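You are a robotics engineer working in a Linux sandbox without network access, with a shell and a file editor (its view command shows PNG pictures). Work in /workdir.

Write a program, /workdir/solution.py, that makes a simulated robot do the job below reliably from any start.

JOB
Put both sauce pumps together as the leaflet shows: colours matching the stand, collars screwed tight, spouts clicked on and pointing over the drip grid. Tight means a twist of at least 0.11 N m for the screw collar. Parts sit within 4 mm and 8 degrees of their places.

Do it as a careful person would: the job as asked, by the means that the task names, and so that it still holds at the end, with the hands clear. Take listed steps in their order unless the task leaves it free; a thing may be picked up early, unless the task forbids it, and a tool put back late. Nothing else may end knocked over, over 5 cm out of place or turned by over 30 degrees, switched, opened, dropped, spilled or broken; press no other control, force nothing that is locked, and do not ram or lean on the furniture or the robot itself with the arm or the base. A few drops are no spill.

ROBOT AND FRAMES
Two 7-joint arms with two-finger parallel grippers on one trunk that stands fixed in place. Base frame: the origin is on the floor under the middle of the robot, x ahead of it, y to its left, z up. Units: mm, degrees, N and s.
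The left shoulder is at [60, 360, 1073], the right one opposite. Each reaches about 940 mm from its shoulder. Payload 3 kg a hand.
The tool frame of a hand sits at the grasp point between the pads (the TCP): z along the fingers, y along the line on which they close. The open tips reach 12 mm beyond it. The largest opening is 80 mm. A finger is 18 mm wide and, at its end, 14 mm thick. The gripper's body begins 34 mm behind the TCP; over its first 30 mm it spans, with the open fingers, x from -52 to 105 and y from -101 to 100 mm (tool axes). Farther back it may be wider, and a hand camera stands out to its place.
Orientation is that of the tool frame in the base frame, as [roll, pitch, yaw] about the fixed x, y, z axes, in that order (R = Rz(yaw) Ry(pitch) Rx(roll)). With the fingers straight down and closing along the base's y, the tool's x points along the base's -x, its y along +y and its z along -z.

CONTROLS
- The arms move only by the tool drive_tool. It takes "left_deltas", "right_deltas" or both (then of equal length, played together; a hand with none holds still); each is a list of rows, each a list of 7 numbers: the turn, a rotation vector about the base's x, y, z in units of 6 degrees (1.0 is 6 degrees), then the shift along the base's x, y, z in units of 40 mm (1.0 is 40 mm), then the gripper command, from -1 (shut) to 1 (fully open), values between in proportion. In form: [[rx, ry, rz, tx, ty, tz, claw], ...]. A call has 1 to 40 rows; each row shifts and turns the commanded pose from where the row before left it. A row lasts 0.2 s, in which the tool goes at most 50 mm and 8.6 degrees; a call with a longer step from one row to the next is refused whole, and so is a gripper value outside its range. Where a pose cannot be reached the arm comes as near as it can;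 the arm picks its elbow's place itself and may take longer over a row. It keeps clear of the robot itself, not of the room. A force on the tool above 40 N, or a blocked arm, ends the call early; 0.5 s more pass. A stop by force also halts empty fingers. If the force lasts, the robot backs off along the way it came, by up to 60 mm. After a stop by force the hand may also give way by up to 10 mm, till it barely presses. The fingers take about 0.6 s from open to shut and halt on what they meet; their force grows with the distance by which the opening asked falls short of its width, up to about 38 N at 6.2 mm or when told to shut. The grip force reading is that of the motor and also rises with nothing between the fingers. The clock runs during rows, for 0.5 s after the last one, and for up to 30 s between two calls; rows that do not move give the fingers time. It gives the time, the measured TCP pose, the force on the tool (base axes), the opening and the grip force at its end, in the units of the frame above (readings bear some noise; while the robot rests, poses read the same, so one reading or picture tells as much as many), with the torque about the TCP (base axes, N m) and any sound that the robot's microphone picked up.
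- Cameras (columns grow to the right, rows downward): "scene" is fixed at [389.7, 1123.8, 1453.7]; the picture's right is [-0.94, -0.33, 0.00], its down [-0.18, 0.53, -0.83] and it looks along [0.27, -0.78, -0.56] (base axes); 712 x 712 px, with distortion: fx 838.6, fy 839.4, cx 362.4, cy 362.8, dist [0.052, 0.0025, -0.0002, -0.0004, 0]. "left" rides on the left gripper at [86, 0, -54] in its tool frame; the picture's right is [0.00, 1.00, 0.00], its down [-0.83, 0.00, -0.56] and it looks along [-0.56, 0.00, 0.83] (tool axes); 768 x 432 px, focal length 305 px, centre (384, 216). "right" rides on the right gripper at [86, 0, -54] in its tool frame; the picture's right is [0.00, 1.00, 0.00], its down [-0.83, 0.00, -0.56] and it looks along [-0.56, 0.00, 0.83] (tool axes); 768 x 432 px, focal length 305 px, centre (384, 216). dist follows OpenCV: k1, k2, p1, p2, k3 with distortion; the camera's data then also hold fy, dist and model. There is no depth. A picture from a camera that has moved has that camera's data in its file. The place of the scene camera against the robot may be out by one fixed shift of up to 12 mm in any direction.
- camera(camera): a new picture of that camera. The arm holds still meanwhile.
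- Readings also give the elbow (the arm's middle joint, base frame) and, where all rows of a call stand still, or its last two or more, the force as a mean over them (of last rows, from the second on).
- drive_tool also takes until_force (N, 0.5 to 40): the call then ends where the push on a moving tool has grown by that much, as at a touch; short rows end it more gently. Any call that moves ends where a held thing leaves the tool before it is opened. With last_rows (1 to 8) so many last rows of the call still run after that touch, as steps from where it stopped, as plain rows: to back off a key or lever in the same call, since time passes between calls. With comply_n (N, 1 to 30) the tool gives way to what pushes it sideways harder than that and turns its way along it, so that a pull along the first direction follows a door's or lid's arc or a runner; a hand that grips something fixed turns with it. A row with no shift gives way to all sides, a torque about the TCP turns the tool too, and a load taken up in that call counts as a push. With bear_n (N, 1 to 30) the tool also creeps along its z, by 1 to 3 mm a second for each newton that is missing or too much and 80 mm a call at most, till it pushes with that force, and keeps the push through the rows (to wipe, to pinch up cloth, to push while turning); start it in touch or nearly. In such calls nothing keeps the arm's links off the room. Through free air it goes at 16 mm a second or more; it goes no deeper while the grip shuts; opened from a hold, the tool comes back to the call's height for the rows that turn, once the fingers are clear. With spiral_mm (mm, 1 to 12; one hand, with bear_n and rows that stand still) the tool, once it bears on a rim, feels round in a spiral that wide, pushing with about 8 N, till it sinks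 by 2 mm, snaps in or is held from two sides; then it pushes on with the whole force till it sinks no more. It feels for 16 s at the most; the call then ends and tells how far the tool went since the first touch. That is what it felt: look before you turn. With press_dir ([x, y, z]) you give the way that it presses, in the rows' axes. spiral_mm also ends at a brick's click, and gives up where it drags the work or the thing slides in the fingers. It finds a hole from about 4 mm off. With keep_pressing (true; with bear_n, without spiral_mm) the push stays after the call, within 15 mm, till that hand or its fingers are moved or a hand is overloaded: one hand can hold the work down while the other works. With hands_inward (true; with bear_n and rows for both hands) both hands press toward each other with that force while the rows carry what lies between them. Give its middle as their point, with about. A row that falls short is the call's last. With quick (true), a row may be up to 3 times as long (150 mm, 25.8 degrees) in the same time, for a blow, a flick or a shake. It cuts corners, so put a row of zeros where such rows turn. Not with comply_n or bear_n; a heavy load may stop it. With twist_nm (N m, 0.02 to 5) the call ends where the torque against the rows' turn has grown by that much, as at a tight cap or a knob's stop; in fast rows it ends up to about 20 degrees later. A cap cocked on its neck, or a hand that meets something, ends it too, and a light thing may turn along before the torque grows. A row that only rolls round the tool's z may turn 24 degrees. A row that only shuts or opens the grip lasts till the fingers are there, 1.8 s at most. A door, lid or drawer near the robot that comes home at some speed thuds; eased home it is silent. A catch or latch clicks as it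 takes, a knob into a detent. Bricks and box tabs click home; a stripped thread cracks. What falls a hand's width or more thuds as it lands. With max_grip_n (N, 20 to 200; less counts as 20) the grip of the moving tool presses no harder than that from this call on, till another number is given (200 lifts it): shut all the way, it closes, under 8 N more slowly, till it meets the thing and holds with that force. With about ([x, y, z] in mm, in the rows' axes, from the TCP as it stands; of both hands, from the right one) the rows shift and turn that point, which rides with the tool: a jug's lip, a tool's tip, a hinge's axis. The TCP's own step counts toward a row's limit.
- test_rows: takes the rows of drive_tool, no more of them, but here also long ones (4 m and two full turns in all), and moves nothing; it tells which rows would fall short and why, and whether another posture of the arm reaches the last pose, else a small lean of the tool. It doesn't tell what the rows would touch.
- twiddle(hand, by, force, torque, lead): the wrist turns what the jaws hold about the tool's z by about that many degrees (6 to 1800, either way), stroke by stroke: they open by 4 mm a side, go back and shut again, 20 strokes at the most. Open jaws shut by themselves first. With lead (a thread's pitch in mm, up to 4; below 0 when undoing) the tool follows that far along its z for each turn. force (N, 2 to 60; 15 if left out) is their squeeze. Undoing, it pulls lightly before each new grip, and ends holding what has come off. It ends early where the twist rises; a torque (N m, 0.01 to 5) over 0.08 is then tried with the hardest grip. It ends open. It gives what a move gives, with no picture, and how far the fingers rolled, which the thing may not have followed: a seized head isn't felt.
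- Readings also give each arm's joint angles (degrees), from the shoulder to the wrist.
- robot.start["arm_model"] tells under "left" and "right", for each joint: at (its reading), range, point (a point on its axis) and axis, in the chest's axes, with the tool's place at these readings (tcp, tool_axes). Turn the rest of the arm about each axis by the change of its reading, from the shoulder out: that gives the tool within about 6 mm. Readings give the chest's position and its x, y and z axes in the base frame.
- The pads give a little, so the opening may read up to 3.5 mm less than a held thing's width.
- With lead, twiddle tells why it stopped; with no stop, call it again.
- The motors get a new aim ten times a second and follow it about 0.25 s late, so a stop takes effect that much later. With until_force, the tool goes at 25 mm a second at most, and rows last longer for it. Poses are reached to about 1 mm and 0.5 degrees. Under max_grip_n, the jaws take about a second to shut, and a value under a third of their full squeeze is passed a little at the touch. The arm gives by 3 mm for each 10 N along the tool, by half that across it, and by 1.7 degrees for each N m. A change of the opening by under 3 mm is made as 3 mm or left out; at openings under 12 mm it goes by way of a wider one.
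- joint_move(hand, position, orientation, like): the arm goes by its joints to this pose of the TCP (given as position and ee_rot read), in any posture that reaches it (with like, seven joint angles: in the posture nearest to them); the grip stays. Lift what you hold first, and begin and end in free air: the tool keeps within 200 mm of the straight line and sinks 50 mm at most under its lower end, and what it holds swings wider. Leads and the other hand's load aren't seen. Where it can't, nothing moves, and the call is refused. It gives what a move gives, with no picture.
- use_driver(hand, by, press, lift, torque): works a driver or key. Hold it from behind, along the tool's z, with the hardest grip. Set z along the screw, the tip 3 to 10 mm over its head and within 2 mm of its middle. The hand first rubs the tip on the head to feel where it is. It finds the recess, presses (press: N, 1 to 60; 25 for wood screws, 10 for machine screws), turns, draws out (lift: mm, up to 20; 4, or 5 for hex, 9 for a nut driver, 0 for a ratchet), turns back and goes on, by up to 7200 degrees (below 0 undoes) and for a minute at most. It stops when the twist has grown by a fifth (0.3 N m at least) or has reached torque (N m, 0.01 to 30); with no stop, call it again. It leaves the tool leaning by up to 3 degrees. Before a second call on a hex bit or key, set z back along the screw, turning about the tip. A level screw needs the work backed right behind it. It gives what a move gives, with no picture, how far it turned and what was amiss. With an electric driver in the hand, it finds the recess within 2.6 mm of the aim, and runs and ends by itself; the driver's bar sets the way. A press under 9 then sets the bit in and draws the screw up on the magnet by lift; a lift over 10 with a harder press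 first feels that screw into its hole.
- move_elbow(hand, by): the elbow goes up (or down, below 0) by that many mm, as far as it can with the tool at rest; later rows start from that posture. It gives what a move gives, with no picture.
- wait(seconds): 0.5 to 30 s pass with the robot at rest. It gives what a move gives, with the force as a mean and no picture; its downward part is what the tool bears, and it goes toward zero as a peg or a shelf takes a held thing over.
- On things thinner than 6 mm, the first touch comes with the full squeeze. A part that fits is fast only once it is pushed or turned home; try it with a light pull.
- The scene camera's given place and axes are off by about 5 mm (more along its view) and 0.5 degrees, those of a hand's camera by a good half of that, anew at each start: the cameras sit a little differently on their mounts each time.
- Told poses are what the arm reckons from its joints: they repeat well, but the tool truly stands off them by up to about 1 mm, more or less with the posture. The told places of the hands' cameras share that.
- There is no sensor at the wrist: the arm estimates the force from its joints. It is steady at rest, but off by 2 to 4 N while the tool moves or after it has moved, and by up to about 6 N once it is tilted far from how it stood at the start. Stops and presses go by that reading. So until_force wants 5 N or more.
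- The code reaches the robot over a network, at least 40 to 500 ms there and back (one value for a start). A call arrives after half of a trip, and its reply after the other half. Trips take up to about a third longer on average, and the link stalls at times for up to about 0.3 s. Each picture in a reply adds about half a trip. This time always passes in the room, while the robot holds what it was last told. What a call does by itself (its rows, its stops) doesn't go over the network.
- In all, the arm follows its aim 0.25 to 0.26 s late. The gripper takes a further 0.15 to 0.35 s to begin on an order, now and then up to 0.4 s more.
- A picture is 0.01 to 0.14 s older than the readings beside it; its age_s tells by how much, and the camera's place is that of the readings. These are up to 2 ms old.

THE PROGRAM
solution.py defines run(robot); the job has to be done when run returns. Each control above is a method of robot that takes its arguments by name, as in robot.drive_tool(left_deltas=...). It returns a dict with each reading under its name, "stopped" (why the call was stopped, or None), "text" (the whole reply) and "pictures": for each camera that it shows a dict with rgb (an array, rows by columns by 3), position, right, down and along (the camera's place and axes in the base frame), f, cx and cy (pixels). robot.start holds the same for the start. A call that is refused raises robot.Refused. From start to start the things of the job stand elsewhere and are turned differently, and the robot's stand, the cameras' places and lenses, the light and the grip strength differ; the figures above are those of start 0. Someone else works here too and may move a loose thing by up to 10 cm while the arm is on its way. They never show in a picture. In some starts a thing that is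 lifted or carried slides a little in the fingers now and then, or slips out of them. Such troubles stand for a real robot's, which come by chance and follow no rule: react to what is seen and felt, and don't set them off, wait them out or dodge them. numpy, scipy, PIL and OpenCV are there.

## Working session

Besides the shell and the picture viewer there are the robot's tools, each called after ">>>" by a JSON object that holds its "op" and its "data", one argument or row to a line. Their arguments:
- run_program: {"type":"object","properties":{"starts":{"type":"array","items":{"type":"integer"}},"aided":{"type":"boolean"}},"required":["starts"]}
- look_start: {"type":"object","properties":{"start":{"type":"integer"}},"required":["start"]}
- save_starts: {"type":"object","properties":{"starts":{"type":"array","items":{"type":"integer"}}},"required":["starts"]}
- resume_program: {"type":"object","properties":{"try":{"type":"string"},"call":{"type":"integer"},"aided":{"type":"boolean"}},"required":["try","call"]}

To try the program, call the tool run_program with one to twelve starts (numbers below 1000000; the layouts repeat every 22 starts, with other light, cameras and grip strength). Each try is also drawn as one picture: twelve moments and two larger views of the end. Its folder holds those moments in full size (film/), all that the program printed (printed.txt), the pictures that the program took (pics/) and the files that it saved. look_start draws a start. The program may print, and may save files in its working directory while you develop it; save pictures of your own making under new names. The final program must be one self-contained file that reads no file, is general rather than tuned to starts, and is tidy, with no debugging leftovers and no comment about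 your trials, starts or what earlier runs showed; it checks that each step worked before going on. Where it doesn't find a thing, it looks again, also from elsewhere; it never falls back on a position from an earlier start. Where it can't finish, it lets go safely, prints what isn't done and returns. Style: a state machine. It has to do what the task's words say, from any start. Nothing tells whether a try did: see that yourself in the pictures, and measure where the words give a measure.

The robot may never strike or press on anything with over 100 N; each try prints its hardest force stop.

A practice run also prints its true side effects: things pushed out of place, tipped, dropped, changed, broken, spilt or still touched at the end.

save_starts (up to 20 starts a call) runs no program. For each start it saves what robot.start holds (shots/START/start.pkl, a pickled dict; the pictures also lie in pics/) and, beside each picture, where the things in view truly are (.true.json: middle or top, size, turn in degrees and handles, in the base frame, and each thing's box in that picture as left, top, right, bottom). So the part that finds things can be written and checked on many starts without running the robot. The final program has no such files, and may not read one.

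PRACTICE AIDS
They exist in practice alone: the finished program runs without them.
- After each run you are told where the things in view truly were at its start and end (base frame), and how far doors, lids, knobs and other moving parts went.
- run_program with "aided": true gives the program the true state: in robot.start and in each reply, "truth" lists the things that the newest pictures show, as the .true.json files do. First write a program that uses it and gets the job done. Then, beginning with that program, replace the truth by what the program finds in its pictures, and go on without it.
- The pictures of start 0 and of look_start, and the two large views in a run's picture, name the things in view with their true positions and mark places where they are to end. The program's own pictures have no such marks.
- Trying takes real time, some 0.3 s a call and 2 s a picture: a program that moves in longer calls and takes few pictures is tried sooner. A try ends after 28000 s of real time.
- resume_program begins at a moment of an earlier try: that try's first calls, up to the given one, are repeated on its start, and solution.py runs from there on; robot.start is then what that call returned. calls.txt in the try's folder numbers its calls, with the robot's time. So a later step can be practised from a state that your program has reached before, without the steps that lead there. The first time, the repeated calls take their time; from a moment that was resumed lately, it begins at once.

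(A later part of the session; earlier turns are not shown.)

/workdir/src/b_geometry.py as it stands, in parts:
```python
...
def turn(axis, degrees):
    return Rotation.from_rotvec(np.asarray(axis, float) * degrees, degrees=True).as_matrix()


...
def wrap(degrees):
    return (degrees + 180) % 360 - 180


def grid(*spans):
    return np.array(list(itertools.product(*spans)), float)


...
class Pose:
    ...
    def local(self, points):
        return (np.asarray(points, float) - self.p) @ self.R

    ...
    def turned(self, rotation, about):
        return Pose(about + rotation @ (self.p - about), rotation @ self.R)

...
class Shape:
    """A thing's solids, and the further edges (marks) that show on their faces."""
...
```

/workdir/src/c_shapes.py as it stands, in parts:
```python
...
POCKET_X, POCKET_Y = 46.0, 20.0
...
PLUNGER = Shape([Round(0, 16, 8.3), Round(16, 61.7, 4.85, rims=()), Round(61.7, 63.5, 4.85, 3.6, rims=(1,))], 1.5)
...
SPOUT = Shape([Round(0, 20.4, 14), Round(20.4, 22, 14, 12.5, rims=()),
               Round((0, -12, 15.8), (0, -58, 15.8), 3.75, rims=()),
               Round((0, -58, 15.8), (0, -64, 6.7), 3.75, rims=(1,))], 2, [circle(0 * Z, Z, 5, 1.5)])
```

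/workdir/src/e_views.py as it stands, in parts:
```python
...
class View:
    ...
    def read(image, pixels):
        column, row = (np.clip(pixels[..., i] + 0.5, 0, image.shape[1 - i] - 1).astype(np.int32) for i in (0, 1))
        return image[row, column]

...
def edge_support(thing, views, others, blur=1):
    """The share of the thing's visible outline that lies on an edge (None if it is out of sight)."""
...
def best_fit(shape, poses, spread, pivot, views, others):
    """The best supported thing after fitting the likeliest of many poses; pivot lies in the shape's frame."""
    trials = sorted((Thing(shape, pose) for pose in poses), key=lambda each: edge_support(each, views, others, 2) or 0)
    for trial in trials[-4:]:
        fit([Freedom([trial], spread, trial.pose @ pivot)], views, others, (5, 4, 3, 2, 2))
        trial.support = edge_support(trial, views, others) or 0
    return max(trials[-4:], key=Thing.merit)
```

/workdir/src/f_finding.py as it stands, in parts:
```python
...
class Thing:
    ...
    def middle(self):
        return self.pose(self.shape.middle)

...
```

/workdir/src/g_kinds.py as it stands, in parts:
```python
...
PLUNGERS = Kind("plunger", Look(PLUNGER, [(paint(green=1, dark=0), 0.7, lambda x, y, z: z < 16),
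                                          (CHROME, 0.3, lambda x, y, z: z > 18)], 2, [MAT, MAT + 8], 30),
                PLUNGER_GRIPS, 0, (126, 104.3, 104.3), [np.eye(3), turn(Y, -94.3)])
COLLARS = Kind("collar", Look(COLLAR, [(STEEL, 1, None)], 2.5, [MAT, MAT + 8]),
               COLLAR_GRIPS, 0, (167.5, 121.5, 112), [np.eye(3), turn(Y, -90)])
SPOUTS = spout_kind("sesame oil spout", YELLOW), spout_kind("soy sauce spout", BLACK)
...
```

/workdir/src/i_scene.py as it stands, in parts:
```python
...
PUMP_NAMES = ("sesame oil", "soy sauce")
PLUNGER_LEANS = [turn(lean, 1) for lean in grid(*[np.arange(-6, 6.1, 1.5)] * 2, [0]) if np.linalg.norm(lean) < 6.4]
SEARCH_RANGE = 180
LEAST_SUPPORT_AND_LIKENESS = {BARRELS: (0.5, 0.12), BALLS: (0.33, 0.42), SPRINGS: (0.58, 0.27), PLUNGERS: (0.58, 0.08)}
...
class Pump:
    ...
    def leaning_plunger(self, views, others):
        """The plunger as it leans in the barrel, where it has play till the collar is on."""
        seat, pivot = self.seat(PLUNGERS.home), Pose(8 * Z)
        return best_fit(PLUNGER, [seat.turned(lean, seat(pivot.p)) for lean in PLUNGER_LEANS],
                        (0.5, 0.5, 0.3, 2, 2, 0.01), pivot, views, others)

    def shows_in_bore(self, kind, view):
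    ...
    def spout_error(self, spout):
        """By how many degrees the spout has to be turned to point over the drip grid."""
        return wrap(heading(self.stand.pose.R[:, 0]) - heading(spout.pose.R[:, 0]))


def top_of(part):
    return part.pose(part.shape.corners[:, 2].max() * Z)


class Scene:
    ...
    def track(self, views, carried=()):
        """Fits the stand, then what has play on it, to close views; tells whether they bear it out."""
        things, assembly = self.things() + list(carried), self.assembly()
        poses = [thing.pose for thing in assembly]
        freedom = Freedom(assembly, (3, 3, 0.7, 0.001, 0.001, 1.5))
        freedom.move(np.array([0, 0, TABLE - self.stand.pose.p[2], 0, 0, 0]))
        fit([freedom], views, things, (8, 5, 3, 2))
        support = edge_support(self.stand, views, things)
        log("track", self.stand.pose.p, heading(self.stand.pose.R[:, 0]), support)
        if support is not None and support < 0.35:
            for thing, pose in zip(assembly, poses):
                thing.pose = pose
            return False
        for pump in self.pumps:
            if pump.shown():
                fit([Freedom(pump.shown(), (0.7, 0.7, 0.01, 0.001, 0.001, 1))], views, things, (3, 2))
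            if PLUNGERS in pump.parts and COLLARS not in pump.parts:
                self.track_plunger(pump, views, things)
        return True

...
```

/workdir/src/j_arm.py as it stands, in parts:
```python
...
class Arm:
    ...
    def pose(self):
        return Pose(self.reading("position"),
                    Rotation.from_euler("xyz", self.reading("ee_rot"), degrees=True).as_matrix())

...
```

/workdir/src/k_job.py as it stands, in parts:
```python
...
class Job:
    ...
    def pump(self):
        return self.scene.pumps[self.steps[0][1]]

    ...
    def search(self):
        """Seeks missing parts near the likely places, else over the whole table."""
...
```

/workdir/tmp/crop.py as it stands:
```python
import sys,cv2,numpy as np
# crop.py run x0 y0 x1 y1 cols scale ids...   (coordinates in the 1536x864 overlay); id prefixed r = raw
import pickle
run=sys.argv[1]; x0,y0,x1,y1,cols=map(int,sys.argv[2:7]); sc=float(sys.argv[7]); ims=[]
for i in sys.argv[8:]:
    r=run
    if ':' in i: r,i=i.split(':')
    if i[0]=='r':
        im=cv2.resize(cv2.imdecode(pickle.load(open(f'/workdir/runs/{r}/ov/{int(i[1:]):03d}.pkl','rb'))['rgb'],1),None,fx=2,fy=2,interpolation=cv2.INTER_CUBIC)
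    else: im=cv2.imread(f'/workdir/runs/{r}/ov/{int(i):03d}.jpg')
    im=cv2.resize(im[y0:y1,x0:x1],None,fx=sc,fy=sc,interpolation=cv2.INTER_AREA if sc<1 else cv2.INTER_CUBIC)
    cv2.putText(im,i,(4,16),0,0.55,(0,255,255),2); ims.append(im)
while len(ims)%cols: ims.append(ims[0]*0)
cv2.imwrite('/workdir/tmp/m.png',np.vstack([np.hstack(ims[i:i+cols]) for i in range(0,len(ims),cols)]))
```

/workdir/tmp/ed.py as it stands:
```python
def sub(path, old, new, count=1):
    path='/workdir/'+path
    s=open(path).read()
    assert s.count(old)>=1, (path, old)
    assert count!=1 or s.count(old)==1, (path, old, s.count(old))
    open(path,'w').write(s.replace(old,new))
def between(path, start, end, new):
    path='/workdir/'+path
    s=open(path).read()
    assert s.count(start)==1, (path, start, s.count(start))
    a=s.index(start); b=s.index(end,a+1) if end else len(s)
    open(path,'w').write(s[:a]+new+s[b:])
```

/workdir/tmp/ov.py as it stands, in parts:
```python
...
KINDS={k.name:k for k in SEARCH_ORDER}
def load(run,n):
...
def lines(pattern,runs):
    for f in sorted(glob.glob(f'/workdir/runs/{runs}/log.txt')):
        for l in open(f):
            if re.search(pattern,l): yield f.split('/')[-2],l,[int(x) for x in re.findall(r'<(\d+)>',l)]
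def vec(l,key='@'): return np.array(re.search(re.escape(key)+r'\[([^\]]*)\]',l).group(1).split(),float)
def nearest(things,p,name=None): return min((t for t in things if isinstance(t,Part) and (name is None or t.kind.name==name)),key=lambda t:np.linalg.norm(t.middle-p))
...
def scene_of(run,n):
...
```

```bash
cd /workdir && for s in 11 15 16; do echo == $s; grep -n "spout\|pressed\|inserted\|touch" runs/022_start$s/log.txt | tail -42 | grep -v "found\|STATE\|   ->" | cut -c1-190 | sed -e 's/stopped in row.*/STOP/' -e 's/  */ /g' -e 's/\[ /[/g'; done
```

```text
== 11
440:627 #397 inserted -0.95 [-0.9 -0.5 0.8] STOP
491:787 #446 touch [718. 167.4 878.4] [0. 0.3 0.5]
492:788 #447 touch [717.7 167.4 878.4] [0.4 -0.3 1.1]
493:788 #447 inserted -1.15 [0.4 -0.3 1.1] STOP
518:916 #476 plan sesame oil spout@[598.8 611.4 753.3] T3.3 err[-0.2 1.4 0.3] T3 left 0.57 [0. 0. 14.4] 0.00 3.31 False 43.00 None
527:928 #485 load sesame oil spout@[599.1 610.9 753.8] T3.8 err[0.1 0.9 0.8] T3 27.30 <140>
530:936 #489 load sesame oil spout@[797. 219.3 970.1] T0.1 err[-0. -0.7 1.1] T0 27.30 <141>
533:938 #491 load sesame oil spout@[795. 219.4 946.5] T0.4 err[-0. -0.6 0.5] T1 27.30 <142>
536:940 #493 load sesame oil spout@[795.5 218.6 929.4] T0.2 err[-0.5 -0.4 0.4] T0 27.30 <143>
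539:944 #497 touch [802.8 193.9 918.1] [0.7 -1. 1.3]
540:946 #498 touch [803.8 193.6 917.9] [0.4 -1.1 1.5]
541:946 #498 inserted -0.23 [0.4 -1.1 1.5] STOP
543:949 #499 pressed 27 [0.9 0.1 -5.8] [-3.4 0.9 25.5] 1 None
549:960 #508 inspect sesame oil spout@[798.2 220.6 906.5] T3.0 err[-5.8 -0.4 -1.5] T4 0.59 [-2.6 -0.8 155.9] 1.93 <144> <145>
552:960 #508 plan soy sauce spout@[686.2 -218.8 759. ] T0.0 err[-0.8 -1.8 -0. ] T0 left 0.29 [0. 0. 16.7] 20.00 20.00 False 43.00 None
561:975 #517 load soy sauce spout@[686.9 -217.6 759.2] T0.2 err[-0.1 -0.6 0.2] T0 27.30 <148>
564:981 #521 load soy sauce spout@[706.4 192.4 968.7] T0.1 err[-0.6 -0.6 -0.3] T0 27.30 <149>
567:983 #523 load soy sauce spout@[707.5 191.9 947.2] T0.1 err[0.5 -1.1 0.2] T0 27.30 <150>
570:985 #525 load soy sauce spout@[707.6 191.7 929.9] T0.1 err[-0.4 -0.3 -0.1] T0 27.30 <151>
573:989 #529 inserted -2.13 [-0.9 0.3 6.4] None
575:992 #530 pressed 27 [3.2 -1.4 -3.6] [-0.9 -0.5 5.5] 1 STOP
581:1003 #539 inspect soy sauce spout@[707.5 194.8 906.9] T2.3 err[0.5 -0.2 -1.1] T3 0.90 [-0.2 -2.9 156.3] 0.95 <152> <153>
588:1008 #543 inspect sesame oil spout@[798.2 219.8 907.3] T3.0 err[-5.8 -1.2 -0.7] T4 0.55 [-2.9 0.1 156.5] 0.88 <154> <155>
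== 15
527:918 #491 plan sesame oil spout@[639.5 532.1 758.9] T89.1 err[-0.5 1.1 0.9] T90 left 3.02 [-7.9 1.3 3. ] 40.00 49.09 False 43.00 None
536:931 #500 load sesame oil spout@[639.5 531.3 757.6] T90.1 err[-0.5 0.3 -0.4] T90 26.60 <139>
540:943 #508 load sesame oil spout@[667.4 197.5 968.1] T0.4 err[1.4 0.5 0.1] T1 26.40 <140>
543:945 #510 load sesame oil spout@[666.3 199. 946.5] T0.3 err[1.3 -0. 0.5] T0 26.40 <141>
546:947 #512 load sesame oil spout@[666.5 199. 928.3] T0.3 err[1.5 0. 0.3] T1 26.40 <142>
549:952 #516 touch [654.2 225.5 901.5] [0. 1.9 -0.3]
550:953 #517 touch [654.1 225.6 901.1] [0.2 1.7 0.9]
551:953 #517 inserted -0.13 [0.2 1.7 0.9] STOP
553:956 #518 pressed 27 [-0.1 -0.1 -12.3] [-2.3 2.8 22.2] 1 None
559:969 #528 inspect sesame oil spout@[666.1 198.5 907.8] T1.7 err[5.1 1.5 -0.2] T2 0.60 [-1.4 -0. 156.8] 0.76 <143> <144>
562:969 #528 plan soy sauce spout@[706.9 -244.7 759. ] T0.0 err[-1.1 -0.7 -0. ] T0 left 0.79 [0. 0. 17.2] 30.00 30.00 False 43.00 None
571:982 #537 load soy sauce spout@[706.6 -244. 758.9] T0.1 err[-0.4 -0. -0.1] T0 26.40 <147>
576:995 #543 load soy sauce spout@[758.5 219.2 968. ] T0.1 err[-0.5 1.2 -0. ] T0 26.40 <148>
579:997 #545 load soy sauce spout@[758.9 217.4 948.3] T0.1 err[-0.1 0.4 0.3] T0 26.40 <149>
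582:998 #547 load soy sauce spout@[757.5 218.5 929.6] T0.4 err[-0.5 0.5 -0.4] T0 26.40 <150>
585:1003 #551 inserted -1.65 [-2.2 1.1 3.7] None
587:1006 #552 pressed 27 [1.1 0.3 -1.3] [-1. 1.9 3.7] 1 STOP
593:1017 #561 inspect soy sauce spout@[759.9 216.9 907.3] T2.8 err[-0.1 0.9 0.3] T3 0.84 [2.2 -1.9 156.4] 1.10 <151> <152>
600:1022 #565 inspect sesame oil spout@[665. 198.5 909.5] T2.9 err[4. 1.5 1.5] T2 0.59 [-2.2 0.3 157.7] 2.48 <153> <154>
== 16
621:975 #566 inspect sesame oil spout@[722.8 181.6 907.5] T2.2 err[-0.2 -0.4 -0.5] T3 0.86 [-2.9 -1.8 157.3] -0.50 <156> <157>
624:975 #566 plan soy sauce spout@[611.5 -80.9 759. ] T0.0 err[-0.5 -0.9 -0. ] T0 left 0.00 [0. 0. 14.4] 0.00 0.00 False 43.00 None
633:986 #575 load soy sauce spout@[612.6 -79.9 759. ] T0.2 err[-0.4 0.1 0. ] T1 27.60 <160>
636:992 #581 load soy sauce spout@[784.4 254.6 969. ] T0.2 err[0.4 -0.4 0. ] T2 27.60 <161>
639:994 #583 load soy sauce spout@[784.6 254.8 947.2] T0.2 err[0.6 -0.2 0.2] T1 27.60 <162>
642:996 #585 load soy sauce spout@[784.3 254.9 929.4] T0.2 err[0.3 -0.1 -0.6] T1 27.60 <163>
645:998 #587 touch [766.3 273.5 921.3] [-1. -0.9 1.3]
646:1000 #589 touch [766.3 274. 921.3] [0.3 0.4 0.5]
647:1000 #589 inserted 8.50 [0.3 0.4 0.5] STOP
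648:1002 #590 SETBACK the soy sauce spout did not go in
652:1002 #592 load soy sauce spout@[784.3 255.3 968.7] T0.3 err[0.3 0.3 -0.3] T1 27.30 <164>
655:1004 #594 load soy sauce spout@[785.1 254.9 948.1] T0.3 err[0.1 -0.1 0.1] T2 27.30 <165>
658:1006 #596 load soy sauce spout@[784.7 254.4 929.7] T0.3 err[-0.3 0.4 -0.3] T2 27.30 <166>
661:1009 #599 touch [766.1 272.8 921.3] [-0.4 0.3 1.6]
662:1011 #601 touch [765.4 272.9 921.3] [-0.4 0.3 2.5]
663:1011 #601 inserted 8.41 [-0.4 0.3 2.5] STOP
664:1013 #602 SETBACK the soy sauce spout did not go in
668:1013 #604 load soy sauce spout@[784.5 255. 968.6] T0.1 err[0.5 0. -0.4] T2 27.30 <167>
671:1015 #606 load soy sauce spout@[785.4 254. 948.4] T0.1 err[0.4 -0. -0.6] T2 27.30 <168>
674:1017 #608 load soy sauce spout@[784.8 253.8 929. ] T0.5 err[-0.2 -0.2 0. ] T1 27.30 <169>
677:1021 #612 touch [765.6 271.9 912.6] [0.7 -0.1 1.4]
678:1022 #613 touch [765.9 271.7 912.4] [0.5 0.1 1.7]
679:1022 #613 inserted -0.55 [0.5 0.1 1.7] STOP
681:1025 #614 pressed 27 [1. 0.1 -1.6] [-1.9 -0.2 3.2] 1 STOP
687:1036 #623 inspect soy sauce spout@[786.7 250.8 908.2] T1.1 err[-0.3 -0.2 0.2] T2 0.87 [-0.4 -1.6 156.7] 1.39 <170> <171>
694:1040 #627 inspect sesame oil spout@[722.8 181.4 907.3] T2.5 err[-0.2 -0.6 -0.7] T3 0.87 [-3.8 -0.4 156.1] -0.24 <172> <173>
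```

```bash
cd /workdir && grep -h "pressed" runs/022_start*/log.txt runs/020_start*/log.txt | cut -c1-220 | sed -e 's/  */ /g' -e 's/\[ /[/g'; python tmp/crop.py 022_start11 400 150 1150 800 3 0.6 143 144 145 022_start15:142 022_start15:143 022_start15:144
```

```text
949 #499 pressed 27 [0.9 0.1 -5.8] [-3.4 0.9 25.5] 1 None
992 #530 pressed 27 [3.2 -1.4 -3.6] [-0.9 -0.5 5.5] 1 stopped in row 11 (left hand): the force on the tool changed by as much as was asked; the commanded pose now lies on the row's line, as far along as the tool got
1020 #551 pressed 27 [1.5 0.1 -0.8] [0. 0.3 5.3] 1 stopped in row 11 (left hand): the force on the tool changed by as much as was asked; the commanded pose now lies on the row's line, as far along as the tool got
1058 #583 pressed 27 [0.7 -0.3 -1.7] [-0.2 -1.3 5.5] 1 stopped in row 11 (left hand): the force on the tool changed by as much as was asked; the commanded pose now lies on the row's line, as far along as the tool got
956 #518 pressed 27 [-0.1 -0.1 -12.3] [-2.3 2.8 22.2] 1 None
1006 #552 pressed 27 [1.1 0.3 -1.3] [-1. 1.9 3.7] 1 stopped in row 11 (left hand): the force on the tool changed by as much as was asked; the commanded pose now lies on the row's line, as far along as the tool got
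965 #557 pressed 27 [0.9 0.1 -1.9] [-0.6 -0.5 3. ] 1 stopped in row 11 (left hand): the force on the tool changed by as much as was asked; the commanded pose now lies on the row's line, as far along as the tool got
1025 #614 pressed 27 [1. 0.1 -1.6] [-1.9 -0.2 3.2] 1 stopped in row 11 (left hand): the force on the tool changed by as much as was asked; the commanded pose now lies on the row's line, as far along as the tool got
964 #484 pressed 27 [0.9 0.3 -1.7] [0.9 0.2 5. ] 1 stopped in row 11 (left hand): the force on the tool changed by as much as was asked; the commanded pose now lies on the row's line, as far along as the tool got
1015 #520 pressed 27 [1.3 0.2 -1.7] [0.8 0. 4. ] 1 stopped in row 11 (left hand): the force on the tool changed by as much as was asked; the commanded pose now lies on the row's line, as far along as the tool got
967 #494 pressed 27 [1.3 0.7 -0.8] [-1.4 1.8 5.3] 1 stopped in row 11 (left hand): the force on the tool changed by as much as was asked; the commanded pose now lies on the row's line, as far along as the tool got
1014 #528 pressed 27 [3.5 -1.4 -2.8] [-0.4 -0.6 6.2] 1 stopped in row 11 (left hand): the force on the tool changed by as much as was asked; the commanded pose now lies on the row's line, as far along as the tool got
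1049 #595 pressed 27 [1.1 -0.3 -1.7] [-1.1 1.7 5.8] 1 stopped in row 10 (left hand): the force on the tool changed by as much as was asked; the commanded pose now lies on the row's line, as far along as the tool got
1091 #628 pressed 27 [1.6 1.9 -3.3] [-3.7 -5.2 27.1] 1 None
915 #470 pressed 27 [2.7 -0.1 -1.6] [-2.4 -0.3 9.1] 1 stopped in row 11 (left hand): the force on the tool changed by as much as was asked; the commanded pose now lies on the row's line, as far along as the tool got
967 #503 pressed 27 [2.5 1.5 -3.4] [-2.9 -1.1 28. ] 1 None
805 #441 pressed 27 [2.7 -0.4 -1.2] [-2.1 0.2 5.9] 1 stopped in row 11 (left hand): the force on the tool changed by as much as was asked; the commanded pose now lies on the row's line, as far along as the tool got
844 #473 pressed 27 [1.4 -1.6 -1.4] [-4.6 -1.9 6.7] 1 stopped in row 11 (left hand): the force on the tool changed by as much as was asked; the commanded pose now lies on the row's line, as far along as the tool got
864 #472 pressed 27 [2.4 -0.2 -3.2] [-3.1 0.8 6.9] 1 stopped in row 11 (left hand): the force on the tool changed by as much as was asked; the commanded pose now lies on the row's line, as far along as the tool got
930 #519 pressed 27 [0.2 -0.1 -1.6] [-0.8 0.1 6.2] 1 stopped in row 11 (left hand): the force on the tool changed by as much as was asked; the commanded pose now lies on the row's line, as far along as the tool got
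1128 #525 pressed 27 [2.1 -1.1 -5.5] [1. -0.5 23.8] 1 None
1181 #557 pressed 27 [1.4 -1.5 -5.9] [0.3 1.5 32. ] 1 None
1262 #588 pressed 27 [1.4 -0.7 -13.8] [-0.5 -1.6 20.9] 1 None
1325 #625 pressed 27 [1.4 0.8 -5. ] [0.7 1. 16.2] 1 None
931 #489 pressed 27 [2.7 0. -2.1] [0.1 -1.3 6.1] 1 stopped in row 11 (left hand): the force on the tool changed by as much as was asked; the commanded pose now lies on the row's line, as far along as the tool got
1002 #536 pressed 27 [1.3 0. -7.3] [-5. -1.3 25. ] 1 None
856 #452 pressed 27 [0.3 0.6 -1.7] [-1.2 0.1 6.5] 1 stopped in row 11 (left hand): the force on the tool changed by as much as was asked; the commanded pose now lies on the row's line, as far along as the tool got
906 #485 pressed 27 [3.2 -0.4 -2.6] [0.7 -0.9 7. ] 1 stopped in row 11 (left hand): the force on the tool changed by as much as was asked; the commanded pose now lies on the row's line, as far along as the tool got
968 #529 pressed 27 [3. -0.4 -1.5] [-2.2 -0.3 4.5] 1 stopped in row 11 (left hand): the force on the tool changed by as much as was asked; the commanded pose now lies on the row's line, as far along as the tool got
1012 #563 pressed 27 [2.9 -0.7 -1.5] [-2.1 -1.5 4.4] 1 stopped in row 11 (left hand): the force on the tool changed by as much as was asked; the commanded pose now lies on the row's line, as far along as the tool got
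927 #504 pressed 27 [0.6 -0.7 -1.1] [-2.7 0.7 3.9] 1 stopped in row 11 (left hand): the force on the tool changed by as much as was asked; the commanded pose now lies on the row's line, as far along as the tool got
969 #535 pressed 27 [2.8 -0.2 -1.2] [-2.9 -0.3 5.9] 1 stopped in row 11 (left hand): the force on the tool changed by as much as was asked; the commanded pose now lies on the row's line, as far along as the tool got
1327 #727 pressed 27 [1.2 -1.3 -1.4] [1.8 1.2 5.1] 1 stopped in row 11 (left hand): the force on the tool changed by as much as was asked; the commanded pose now lies on the row's line, as far along as the tool got
1406 #779 pressed 27 [2.7 -0.9 -3.8] [2.4 1.6 8.4] 1 stopped in row 11 (left hand): the force on the tool changed by as much as was asked; the commanded pose now lies on the row's line, as far along as the tool got
```

View /workdir/tmp/m.png

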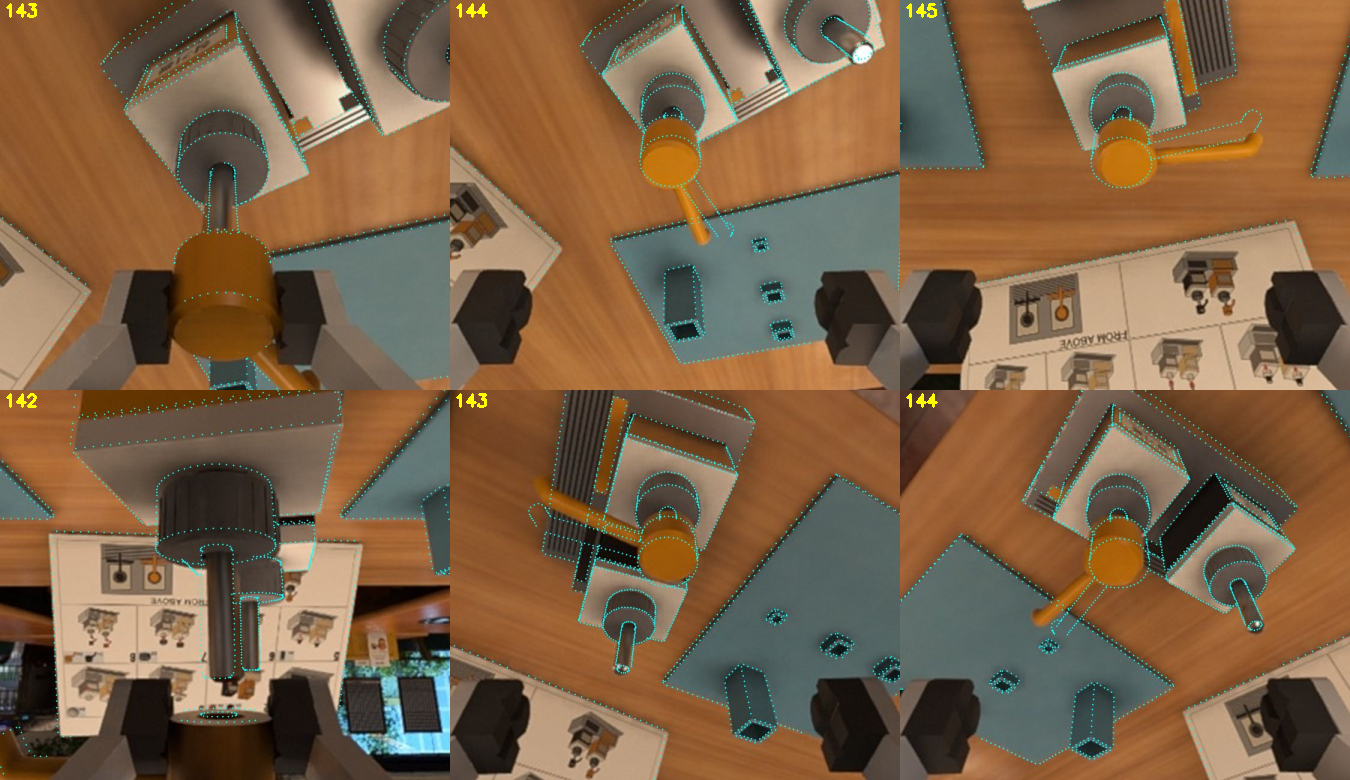

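```bash
cd /workdir && cat > tmp/s2.py <<'E'
exec(open('/workdir/tmp/ov.py').read())
for run,l,ids in lines(r'load .* spout@.* T0\.','022_*'):
    p=vec(l)
    if not 925<p[2]<933: continue
    v,things=load(run,ids[0])
    sp=things[-1]
    pl=nearest(things[:-1],sp.pose.p,'plunger')
    tr=[t for t in v.truth if 'plunger' in t['name']]
    t=min(tr,key=lambda t:np.linalg.norm(np.array(t['centre'])-pl.middle)) if tr else None
    co=[t for t in v.truth if 'collar' in t['name']]
    c=min(co,key=lambda t:np.linalg.norm(np.array(t['centre'])-pl.middle)) if co else None
    print(run,ids,'plunger err',t and pl.middle-t['centre'],t and t['tilt'],'collar',c and (pl.middle-c['centre'])[:2], c and c['tilt'], 'spout-mouth',(sp.pose.p-top_of(pl)))
print(t)
E
python tmp/s2.py
```

```text
022_start11 [143] plunger err [-1.7 -2.   0.7] 2 collar [-0.7 -1. ] 0 spout-mouth [0.3 0.  9.8]
022_start11 [151] plunger err [ 0.1 -0.3  1.2] 2 collar [0.1 0.7] 0 spout-mouth [ 0.2 -0.3 10. ]
022_start13 [153] plunger err [0.5 0.5 0.7] 2 collar [-0.5 -0.5] 0 spout-mouth [-0.3  0.2  9.9]
022_start13 [161] plunger err [ 0.6 -0.3  0. ] 3 collar [-0.4 -1.3] 0 spout-mouth [ 0.4 -0.   9.9]
022_start15 [142] plunger err [-0.9  0.   0.1] 2 collar [-1.9  1. ] 0 spout-mouth [0.4 0.2 9.7]
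022_start15 [150] plunger err [-1.3  0.4  0.8] 2 collar [-0.3  0.4] 0 spout-mouth [-0.4  0.1 10. ]
022_start16 [155] plunger err [ 0.5  0.2 -0.5] 3 collar [-1.5  0.2] 0 spout-mouth [ 0.1 -0.3 10.1]
022_start16 [163] plunger err [1.2 1.5 0.5] 2 collar [0.2 1.5] 0 spout-mouth [-0.  -0.3 10.1]
022_start16 [166] plunger err [1.1 1.5 0.7] 2 collar [0.1 1.5] 0 spout-mouth [ 0.4 -0.8 10.2]
022_start16 [169] plunger err [1.4 1.5 0.6] 3 collar [0.4 1.5] 0 spout-mouth [ 0.1 -1.4  9.7]
022_start20 [136] plunger err [-1.3  0.9 -0.3] 2 collar [-0.3 -0.1] 0 spout-mouth [ 0.4 -1.2 10.1]
022_start20 [144] plunger err [ 1.2 -1.5 -0.6] 2 collar [ 0.2 -0.5] 0 spout-mouth [ 0.8 -0.4  9.9]
022_start21 [135] plunger err [-0.4  0.9 -0.5] 3 collar [-0.4 -0.1] 0 spout-mouth [-0.3  0.6  9.4]
022_start21 [143] plunger err [-0.1  2.8  1.8] 3 collar [0.9 2.8] 0 spout-mouth [-0.1 -1.1 10.4]
022_start22 [178] plunger err [-2.2 -0.8 -0.2] 2 collar [-1.2 -0.8] 0 spout-mouth [-0.8 -0.3  9.4]
022_start22 [186] plunger err [-0.1  0.7  0.5] 2 collar [0.9 0.7] 0 spout-mouth [1.1 0.5 9.9]
022_start36 [131] plunger err [ 0.2 -0.1  0.5] 2 collar [ 0.2 -1.1] 0 spout-mouth [ 0.2  0.5 10. ]
022_start36 [139] plunger err [-2.   0.2  0.4] 3 collar [-1.   0.2] 0 spout-mouth [-0.7  0.7  9.6]
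022_start41 [125] plunger err [0.4 0.8 0.7] 2 collar [-0.6  0.8] 0 spout-mouth [ 0.4 -0.4 10.4]
022_start41 [133] plunger err [1.1 1.5 1. ] 2 collar [0.1 1.5] 0 spout-mouth [ 0.1 -0.7  9.1]
{'name': 'pump plunger', 'centre': [667.0, 251.0, 876.0], 'size': [17.0, 17.0, 63.0], 'yaw': 135.0, 'tilt': 2, 'foot_top_z': [844.0, 908.0]}
```

```bash
cd /workdir && cat > tmp/e.py <<'E'
exec(open('/workdir/tmp/ed.py').read())
sub('src/i_scene.py','''        """The plunger as it leans in the barrel, where it has play till the collar is on."""
        seat, pivot = self.seat(PLUNGERS.home), Pose(8 * Z)
        return best_fit(PLUNGER, [seat.turned(lean, seat(pivot.p)) for lean in PLUNGER_LEANS],
                        (0.5, 0.5, 0.3, 2, 2, 0.01), pivot, views, others)
''','''        """The plunger as it leans with its play: about its head or, once that is on, about the collar's hole."""
        most, height = (3.8, GUIDE_HEIGHT) if COLLARS in self.parts else (6.4, PLUNGERS.home + 8)
        seat, pivot = self.seat(PLUNGERS.home), Pose((height - PLUNGERS.home) * Z)
        leans = [turn(lean, most / 4.2) for lean in grid(range(-4, 5), range(-4, 5), [0]) if lean @ lean < 18]
        return best_fit(PLUNGER, [seat.turned(lean, seat(pivot.p)) for lean in leans],
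                        (0.5, 0.5, 0.3, 2, 2, 0.01), pivot, views, others)

    def pointing_spout(self, views, others):
        """The spout, whichever way it points. Its weight makes the plunger lean toward the nozzle."""
        lean = Pose().turned(turn(X, 2.8), (GUIDE_HEIGHT - SPOUTS[0].home) * Z)
        poses = [self.seat(SPOUTS[0].home + rise) @ Pose(rotation=turn(Z, yaw)) @ lean
                 for rise, yaw in grid((0, 3), range(0, 360, 3))]
        return best_fit(SPOUT, poses, (1.5, 1.5, 1.5, 2, 2, 3), Pose(), views, others)
''')
sub('src/i_scene.py','''PLUNGER_LEANS = [turn(lean, 1) for lean in grid(*[np.arange(-6, 6.1, 1.5)] * 2, [0]) if np.linalg.norm(lean) < 6.4]
SEARCH_RANGE = 180''','''GUIDE_HEIGHT = 130
SEARCH_RANGE = 180''')
sub('src/i_scene.py','''if PLUNGERS in pump.parts and COLLARS not in pump.parts:''','''if PLUNGERS in pump.parts and not any(kind in pump.parts for kind in SPOUTS):''')
E
python tmp/e.py; cat > tmp/s3.py <<'E'
exec(open('/workdir/tmp/ov.py').read())
import time
NOZZLE=Shape(SPOUT.solids[2:],2)
for run,l,ids in lines(r'inspect .* spout@','02[02]_*'):
    try: sc=scene_of(run,ids[-1])
    except Exception as e: print(run,'x',e); continue
    vs=[load(run,n)[0] for n in ids]
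    name=re.search(r'inspect (.*)@',l).group(1); kind=KINDS[name]; pump=sc.pumps[SPOUTS.index(kind)]
    part=pump.parts.get(kind)
    if part is None: print(run,'none'); continue
    others=sc.things(without=part); t0=time.time()
    b=pump.pointing_spout(vs,others)
    t=[t for t in vs[-1].truth if name in t['name']][0]; st=[t for t in vs[-1].truth if 'stand' in t['name']][0]
    noz=edge_support(Thing(NOZZLE,b.pose),vs,others+[Thing(Shape(SPOUT.solids[:2],2),b.pose)])
    pocket = sc.stand.pose.local(b.pose.p) - (pump.x, POCKET_Y, 0)
    print(run,name[:3],f'{b.support:.2f} noz {noz or 0:.2f} err {pump.spout_error(b):.1f} true {wrap(st["yaw"]-t["yaw"]):.1f}',b.middle-t['centre'],pocket,f'{time.time()-t0:.1f}s')
E
python tmp/s3.py
```

```text
020_start1 ses 0.84 noz 0.82 err -3.8 true -5.0 [ 0.3  0.1 -0.7] [  0.9  -2.4 157.2] 1.5s
020_start1 ses 0.81 noz 0.79 err -10.8 true -12.0 [ 0.  -0.3 -0.7] [  1.6  -3.2 157.5] 1.4s
020_start1 soy 0.89 noz 0.91 err 0.4 true 0.0 [-0.1  0.4 -0. ] [  0.9  -2.8 157.9] 1.6s
020_start1 ses 0.79 noz 0.76 err -10.7 true -12.0 [ 0.3 -0.3 -0.5] [  1.9  -3.9 156.9] 1.6s
020_start1 ses 0.80 noz 0.80 err -0.8 true -1.0 [ 0.6  0.5 -1. ] [  1.6  -4.  157.2] 1.5s
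020_start18 ses 0.81 noz 0.82 err -0.7 true -1.0 [-0.1  1.1 -0.8] [ -2.5  -2.  158.4] 1.4s
020_start18 soy 0.89 noz 0.90 err 2.4 true 2.0 [ 0.6  0.2 -0.6] [ -2.4  -2.  158.4] 1.4s
020_start18 ses 0.82 noz 0.86 err -0.1 true -1.0 [-0.1  0.7 -0.7] [ -2.2  -1.9 158.7] 1.6s
020_start2 ses 0.80 noz 0.79 err -3.0 true -2.0 [ 0.4  0.6 -0.9] [ -0.6  -0.5 158.5] 1.5s
020_start2 soy 0.83 noz 0.86 err -0.4 true 0.0 [-0.9  0.8 -0.5] [  0.   -2.5 158. ] 1.6s
020_start2 ses 0.76 noz 0.76 err -2.2 true -2.0 [-0.7  0.2 -1.2] [ -0.6   0.2 158.3] 1.5s
020_start3 ses 0.74 noz 0.82 err 4.3 true 4.0 [-2.3  0.6 -1.4] [ -0.4  -0.7 156.3] 1.5s
020_start3 ses 0.70 noz 0.75 err 0.2 true -1.0 [ 1.9 -0.8 -4.4] [ -2.1  -0.8 155.1] 1.4s
020_start3 soy 0.65 noz 0.64 err -3.8 true -4.0 [ 0.5 -1.1 -0.6] [ -1.6  -0.8 158. ] 1.7s
020_start3 ses 0.72 noz 0.82 err -1.7 true -1.0 [-2.8 -0.4  0.7] [ -1.9  -1.  157.9] 1.4s
020_start4 ses 0.74 noz 0.75 err -3.8 true -5.0 [-0.5 -0.  -0.9] [ -1.7  -2.7 157.1] 1.5s
020_start4 soy 0.85 noz 0.84 err -4.8 true -5.0 [ 0.  -0.1 -1.2] [  1.   -2.2 157.7] 1.4s
020_start4 ses 0.77 noz 0.81 err -4.2 true -5.0 [ 0.2  0.4 -2.1] [ -2.7  -3.  156.9] 1.4s
020_start4 ses 0.80 noz 0.81 err -0.7 true -1.0 [ 0.3 -0.3 -0.9] [ -3.   -2.9 157.7] 1.3s
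020_start6 ses 0.78 noz 0.77 err 2.3 true 0.0 [ 0.3  0.8 -0.7] [  1.2  -3.5 156.5] 1.4s
020_start6 soy 0.87 noz 0.84 err 2.2 true 2.0 [-0.   0.1  0.5] [ -0.3  -2.5 157.3] 1.4s
020_start6 ses 0.85 noz 0.82 err 0.4 true 0.0 [ 0.3  0.8 -0.2] [  0.7  -3.6 157.1] 1.4s
020_start7 ses 0.76 noz 0.75 err 0.8 true 1.0 [ 0.9  0.9 -1.9] [ -0.8  -3.4 155.3] 1.3s
020_start7 soy 0.81 noz 0.87 err 0.7 true 1.0 [-0.6  1.6 -0.6] [ -2.   -3.7 157.4] 1.4s
020_start7 ses 0.79 noz 0.81 err 1.6 true 1.0 [ 0.5  0.9 -1.2] [  0.5  -3.2 157.6] 1.3s
020_start8 ses 0.84 noz 0.84 err 4.1 true 5.0 [ 1.1 -1.1  0.4] [  0.3  -2.  158.4] 1.5s
020_start8 ses 0.83 noz 0.83 err -0.8 true -1.0 [ 0.8 -0.3 -1.4] [  0.9  -2.5 158.1] 1.4s
020_start8 soy 0.83 noz 0.83 err -2.4 true -2.0 [ 0.7 -1.1  0.2] [ -0.4  -1.4 157.6] 1.4s
020_start8 ses 0.84 noz 0.82 err -1.3 true -1.0 [ 0.7 -1.   0.5] [  1.3  -2.  158.6] 1.5s
022_start11 ses 0.78 noz 0.83 err 13.7 true 14.0 [-0.5  0.6 -2. ] [ -2.6  -0.7 156.2] 1.3s
022_start11 soy 0.89 noz 0.89 err 0.9 true 2.0 [ 0.5 -0.2 -1.1] [ -0.2  -2.9 156.3] 1.4s
022_start11 ses 0.84 noz 0.84 err 13.9 true 14.0 [ 0.1 -0.1 -0.9] [ -2.8   0.1 156.5] 1.4s
022_start13 ses 0.79 noz 0.80 err 2.0 true 2.0 [ 0.3 -1.3  0.4] [ -0.3  -0.2 158.4] 1.4s
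022_start13 soy 0.83 noz 0.86 err 0.6 true 0.0 [ 0.8 -1.1 -0.1] [  1.   -2.2 157.3] 1.5s
022_start13 ses 0.77 noz 0.84 err 2.5 true 2.0 [ 0.8 -1.  -1. ] [ -0.6  -0.3 157.1] 1.4s
022_start15 ses 0.79 noz 0.77 err 10.7 true 10.0 [ 0.6  0.9 -0.7] [ -1.4   0.  156.8] 1.5s
022_start15 soy 0.84 noz 0.88 err 0.9 true 0.0 [-0.   0.8  0.2] [  2.1  -1.9 156.4] 1.3s
022_start15 ses 0.80 noz 0.81 err 11.1 true 11.0 [ 0.3  1.  -0.1] [ -2.1   0.5 157.1] 1.4s
022_start16 ses 0.83 noz 0.87 err -0.1 true 0.0 [-0.2 -0.5 -0.7] [ -2.7  -1.8 157.3] 1.3s
022_start16 soy 0.86 noz 0.89 err 1.5 true 3.0 [-0.3 -0.2  0.1] [ -0.4  -1.6 156.7] 1.4s
022_start16 ses 0.80 noz 0.82 err -0.1 true 1.0 [-0.1 -0.5 -0.5] [ -3.7  -0.3 156.4] 1.3s
022_start20 ses 0.85 noz 0.84 err 1.8 true 2.0 [ 0.3 -0.3 -0.6] [  1.8  -1.1 158.8] 1.4s
022_start20 soy 0.89 noz 0.89 err 3.5 true 3.0 [ 0.2  0.4 -0.3] [  1.1  -2.  157.7] 1.5s
022_start20 soy 0.90 noz 0.92 err -0.4 true -1.0 [ 0.5  0.7 -0.6] [  1.2  -2.1 157.8] 1.4s
022_start20 ses 0.86 noz 0.82 err 2.3 true 2.0 [0.2 0.1 0.3] [  1.8  -1.4 157.8] 1.6s
022_start21 ses 0.84 noz 0.83 err 0.2 true 0.0 [ 0.4  1.2 -0.4] [ -2.6  -2.7 156.8] 1.5s
022_start21 soy 0.89 noz 0.90 err 4.0 true 4.0 [ 0.2  1.1 -0.3] [  0.1  -2.2 155.8] 1.5s
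022_start21 soy 0.88 noz 0.90 err 4.0 true 4.0 [-0.2  1.7 -0.8] [  1.1  -2.3 155.7] 1.3s
022_start21 soy 0.91 noz 0.92 err 0.7 true 0.0 [-0.4  0.6 -0.7] [  1.4  -2.3 155.9] 1.4s
022_start21 ses 0.79 noz 0.75 err 0.4 true 0.0 [-0.2  1.5 -0.7] [ -3.7  -3.5 156.2] 1.5s
022_start21 ses 0.79 noz 0.80 err 0.6 true 0.0 [ 0.1  1.4 -0.9] [ -3.6  -3.5 156.3] 2.2s
022_start21 ses 0.78 noz 0.82 err 0.2 true 0.0 [ 0.2  1.2 -1. ] [ -3.6  -3.5 156.5] 2.9s
022_start22 ses 0.77 noz 0.72 err -0.3 true 0.0 [-0.7 -0.8 -2.3] [ -0.2  -2.3 157.2] 1.5s
022_start22 soy 0.89 noz 0.91 err 0.3 true 1.0 [-1.  -0.5 -0.6] [ -1.4  -2.3 157.4] 1.6s
022_start22 ses 0.83 noz 0.81 err -1.9 true -1.0 [-0.6 -0.4 -0.3] [ -0.5  -2.3 157.9] 1.4s
022_start36 ses 0.76 noz 0.78 err 1.7 true 3.0 [ 0.1 -0.3 -0.8] [  1.5  -1.4 157.9] 1.5s
022_start36 soy 0.87 noz 0.87 err 0.5 true 1.0 [-0.3 -0.7 -0.9] [ -2.6  -1.2 157.9] 1.4s
022_start36 ses 0.81 noz 0.78 err 2.2 true 3.0 [-0.3 -0.2 -0.3] [  1.7  -1.7 158. ] 1.5s
022_start41 ses 0.80 noz 0.81 err 3.1 true 2.0 [ 0.3  0.6 -0.1] [  0.8  -1.4 157.5] 1.3s
022_start41 soy 0.83 noz 0.80 err 3.4 true 3.0 [ 1.   0.1 -0.3] [ -2.1  -2.5 158.2] 1.4s
022_start41 ses 0.82 noz 0.83 err 2.6 true 2.0 [ 0.6  0.2 -0.5] [  1.1  -1.9 158.4] 1.4s
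```

```bash
cd /workdir && cat > tmp/s4.py <<'E'
exec(open('/workdir/tmp/ov.py').read())
last={}
for run,l,ids in lines(r'inspect .* spout@',sys.argv[1]): last[run]=ids
for run,ids in last.items():
    tr=pickle.load(open(f'/workdir/runs/{run}/ov/{ids[-1]:03d}.pkl','rb'))['truth']
    st=[t for t in tr if 'stand' in t['name']][0]
    S=Pose(st['centre'],turn(Z,st['yaw'])); out=[]
    for t in tr:
        q=S.local(t['centre'])
        if abs(q[0])<70 and abs(q[1])<60 and 'stand' not in t['name']:
            k=t['name'].split()[-1]
            d=q[:2]-(np.sign(q[0])*46,20+(SPOUT.middle[1] if k=='spout' else 0))
            if k in('spout','jar','barrel'): out.append(f"{k[0]}{d}T{t['tilt']}")
    print(run,' '.join(out))
print(SPOUT.middle, st)
E
python tmp/s4.py '02[02]_*' | sed 's/  */ /g'
```

```text
020_start1 j[ 0. -1.]T0 b[ 1. -1.]T0 j[0. 1.]T0 b[0. 1.]T0 s[ 3. -4.4]T3 s[ 1. -1.4]T3
020_start18 j[0. 0.4]T0 b[0. 0.4]T0 j[0.1 0.6]T0 b[-0.9 0.7]T0 s[-1.5 -2. ]T3 s[-3.4 -1.7]T3
020_start2 j[1.8 1.3]T0 b[3.1 2. ]T0 j[0.3 0.4]T0 b[1.3 0.2]T0 s[ 2.1 -0. ]T2 s[ 1.1 -3.1]T3
020_start3 j[-0.1 -0.7]T0 b[-0.1 -0.7]T0 j[-0.8 0.2]T0 b[-0.8 0.2]T0 s[-2.3 -1.9]T2 s[-0.9 -1.7]T2
020_start4 j[-1.3 -0.8]T0 b[-2.3 -1.8]T0 j[-0.3 -1.2]T0 b[-1.3 -1.2]T0 s[-2.8 -4.3]T3 s[ 3.2 -2.6]T2
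020_start6 j[-0. -1.4]T0 b[ 0. -2.4]T0 j[ 0. -0.6]T0 b[ 0. -0.6]T0 s[ 0.5 -4.8]T3 s[-1.4 -3.1]T3
020_start7 j[-0.5 -0.2]T0 b[-1.2 -0.8]T0 j[-1.2 -0.8]T0 b[-0.4 -1.2]T0 s[ 0.6 -3.6]T3 s[-3.2 -3.5]T3
020_start8 j[1. 1.4]T0 b[0.7 0.4]T0 j[ 0.7 -0.4]T0 b[1.9 0.3]T0 s[ 3.4 -1.7]T3 s[ 1.4 -2. ]T3
022_start11 j[-0.6 1.5]T0 b[0.6 2.1]T0 j[ 0. -1.3]T0 b[ 1. -1.6]T0 s[-9.3 1.4]T4 s[-1. -3.8]T3
022_start13 j[-1.6 0.8]T0 b[0.4 0.2]T0 j[-0.7 -0.8]T0 b[-1.6 0.8]T0 s[-0.1 -0.6]T3 s[ 1.9 -2.3]T2
022_start15 j[0.4 0.9]T0 b[1.5 1.6]T0 j[1.3 0.6]T0 b[0.4 0.9]T0 s[-7.4 0.5]T2 s[ 1.4 -1.5]T3
022_start16 j[-0.8 0.3]T0 b[-1.4 1. ]T0 j[ 1.4 -1.3]T0 b[ 2. -2.1]T0 s[-3.4 -0.6]T3 s[-1.3 -3.6]T2
022_start20 j[-0.6 -0.1]T0 b[0.6 0.6]T0 j[-0.7 0.6]T0 b[-0.7 0.6]T0 s[ 0.7 -1.7]T3 s[ 0.3 -1.9]T3
022_start21 j[-1.6 -1.8]T0 b[-1.6 -1.8]T0 j[0. 1.1]T0 b[1. 1.]T0 s[-4.1 -4.1]T4 s[ 1.4 -2.6]T4
022_start22 j[-0. 0.1]T0 b[-0. 0.1]T0 j[-0.4 -0.3]T0 b[-0.2 0.6]T0 s[ 0.5 -1.9]T3 s[-2. -3.]T4
022_start36 j[0.1 1.5]T0 b[0.8 0.2]T0 j[-0.7 0.3]T0 b[-0.7 0.3]T0 s[ 2.3 -0.7]T4 s[-3.3 -0.5]T2
022_start41 j[-1.1 -0.3]T0 b[-1.1 -0.3]T0 j[-0.5 -0.4]T0 b[-1.8 -0.9]T0 s[ 0.1 -1.8]T2 s[-4.6 -1.7]T2
[ 0. -26.6 11. ] {'name': 'pump stand', 'centre': [705.0, 218.0, 765.0], 'size': [190.0, 140.0, 50.0], 'yaw': 115.0, 'tilt': 0, 'foot_top_z': [740.0, 790.0]}
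```

```bash
cd /workdir && ls start0/pics shots/0 shots/0/pics; python -c "
import json;d=json.load(open('shots/0/pics/000_scene.true.json'));print(json.dumps(d)[:1500])"; ls runs/022_start21 | head -20
```

```text
shots/0:
pics
start.pkl

shots/0/pics:
000_left.json
000_left.png
000_left.true.json
000_right.json
000_right.png
000_right.true.json
000_scene.json
000_scene.png
000_scene.true.json

start0/pics:
000_left.json
000_left.png
000_right.json
000_right.png
000_scene.json
000_scene.png
{"time_s": 0.0, "things": [{"name": "pump stand", "centre": [677.0, 211.0, 765.0], "size": [190.0, 140.0, 50.0], "yaw": 101.0, "tilt": 0, "foot_top_z": [740.0, 790.0], "box": [331, 339, 448, 451]}, {"name": "sesame oil jar", "centre": [821.0, 635.0, 793.0], "size": [56.0, 70.0, 90.0], "yaw": 16.0, "tilt": 0, "foot_top_z": [748.0, 838.0], "box": [89, 510, 173, 625]}, {"name": "pump barrel", "centre": [946.0, 378.0, 793.0], "size": [56.0, 70.0, 106.0], "yaw": -170.0, "tilt": 0, "foot_top_z": [740.0, 846.0], "box": [125, 364, 187, 436]}, {"name": "valve ball", "centre": [736.0, 669.0, 755.0], "size": [14.0, 14.0, 14.0], "yaw": -139.0, "tilt": 0, "foot_top_z": [748.0, 762.0], "box": [188, 633, 203, 648]}, {"name": "pump spring", "centre": [613.0, 457.0, 765.0], "size": [16.0, 16.0, 34.0], "yaw": -151.0, "tilt": 0, "foot_top_z": [748.0, 782.0], "box": [373, 504, 387, 534]}, {"name": "pump plunger", "centre": [691.0, 356.0, 771.0], "size": [17.0, 17.0, 63.0], "yaw": 12.0, "tilt": 0, "foot_top_z": [740.0, 803.0], "box": [340, 426, 353, 470]}, {"name": "soy sauce jar", "centre": [805.0, -214.0, 793.0], "size": [56.0, 70.0, 90.0], "yaw": 118.0, "tilt": 0, "foot_top_z": [748.0, 838.0], "box": [375, 207, 419, 267]}, {"name": "pump barrel", "centre": [834.0, 16.0, 767.0], "size": [56.0, 70.0,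 106.0], "yaw": -149.0, "tilt": 73, "foot_top_z": [725.0, 810.0], "box": [306, 274, 370, 324]}, {"name": "valve ball", "centre": [686.0, -29.0, 755.0], "size": [14.0, 14.0, 14.0], "yaw": -99.0, "tilt
calls.txt
film
film.png
log.txt
ov
pics
printed.txt
solution.py
```

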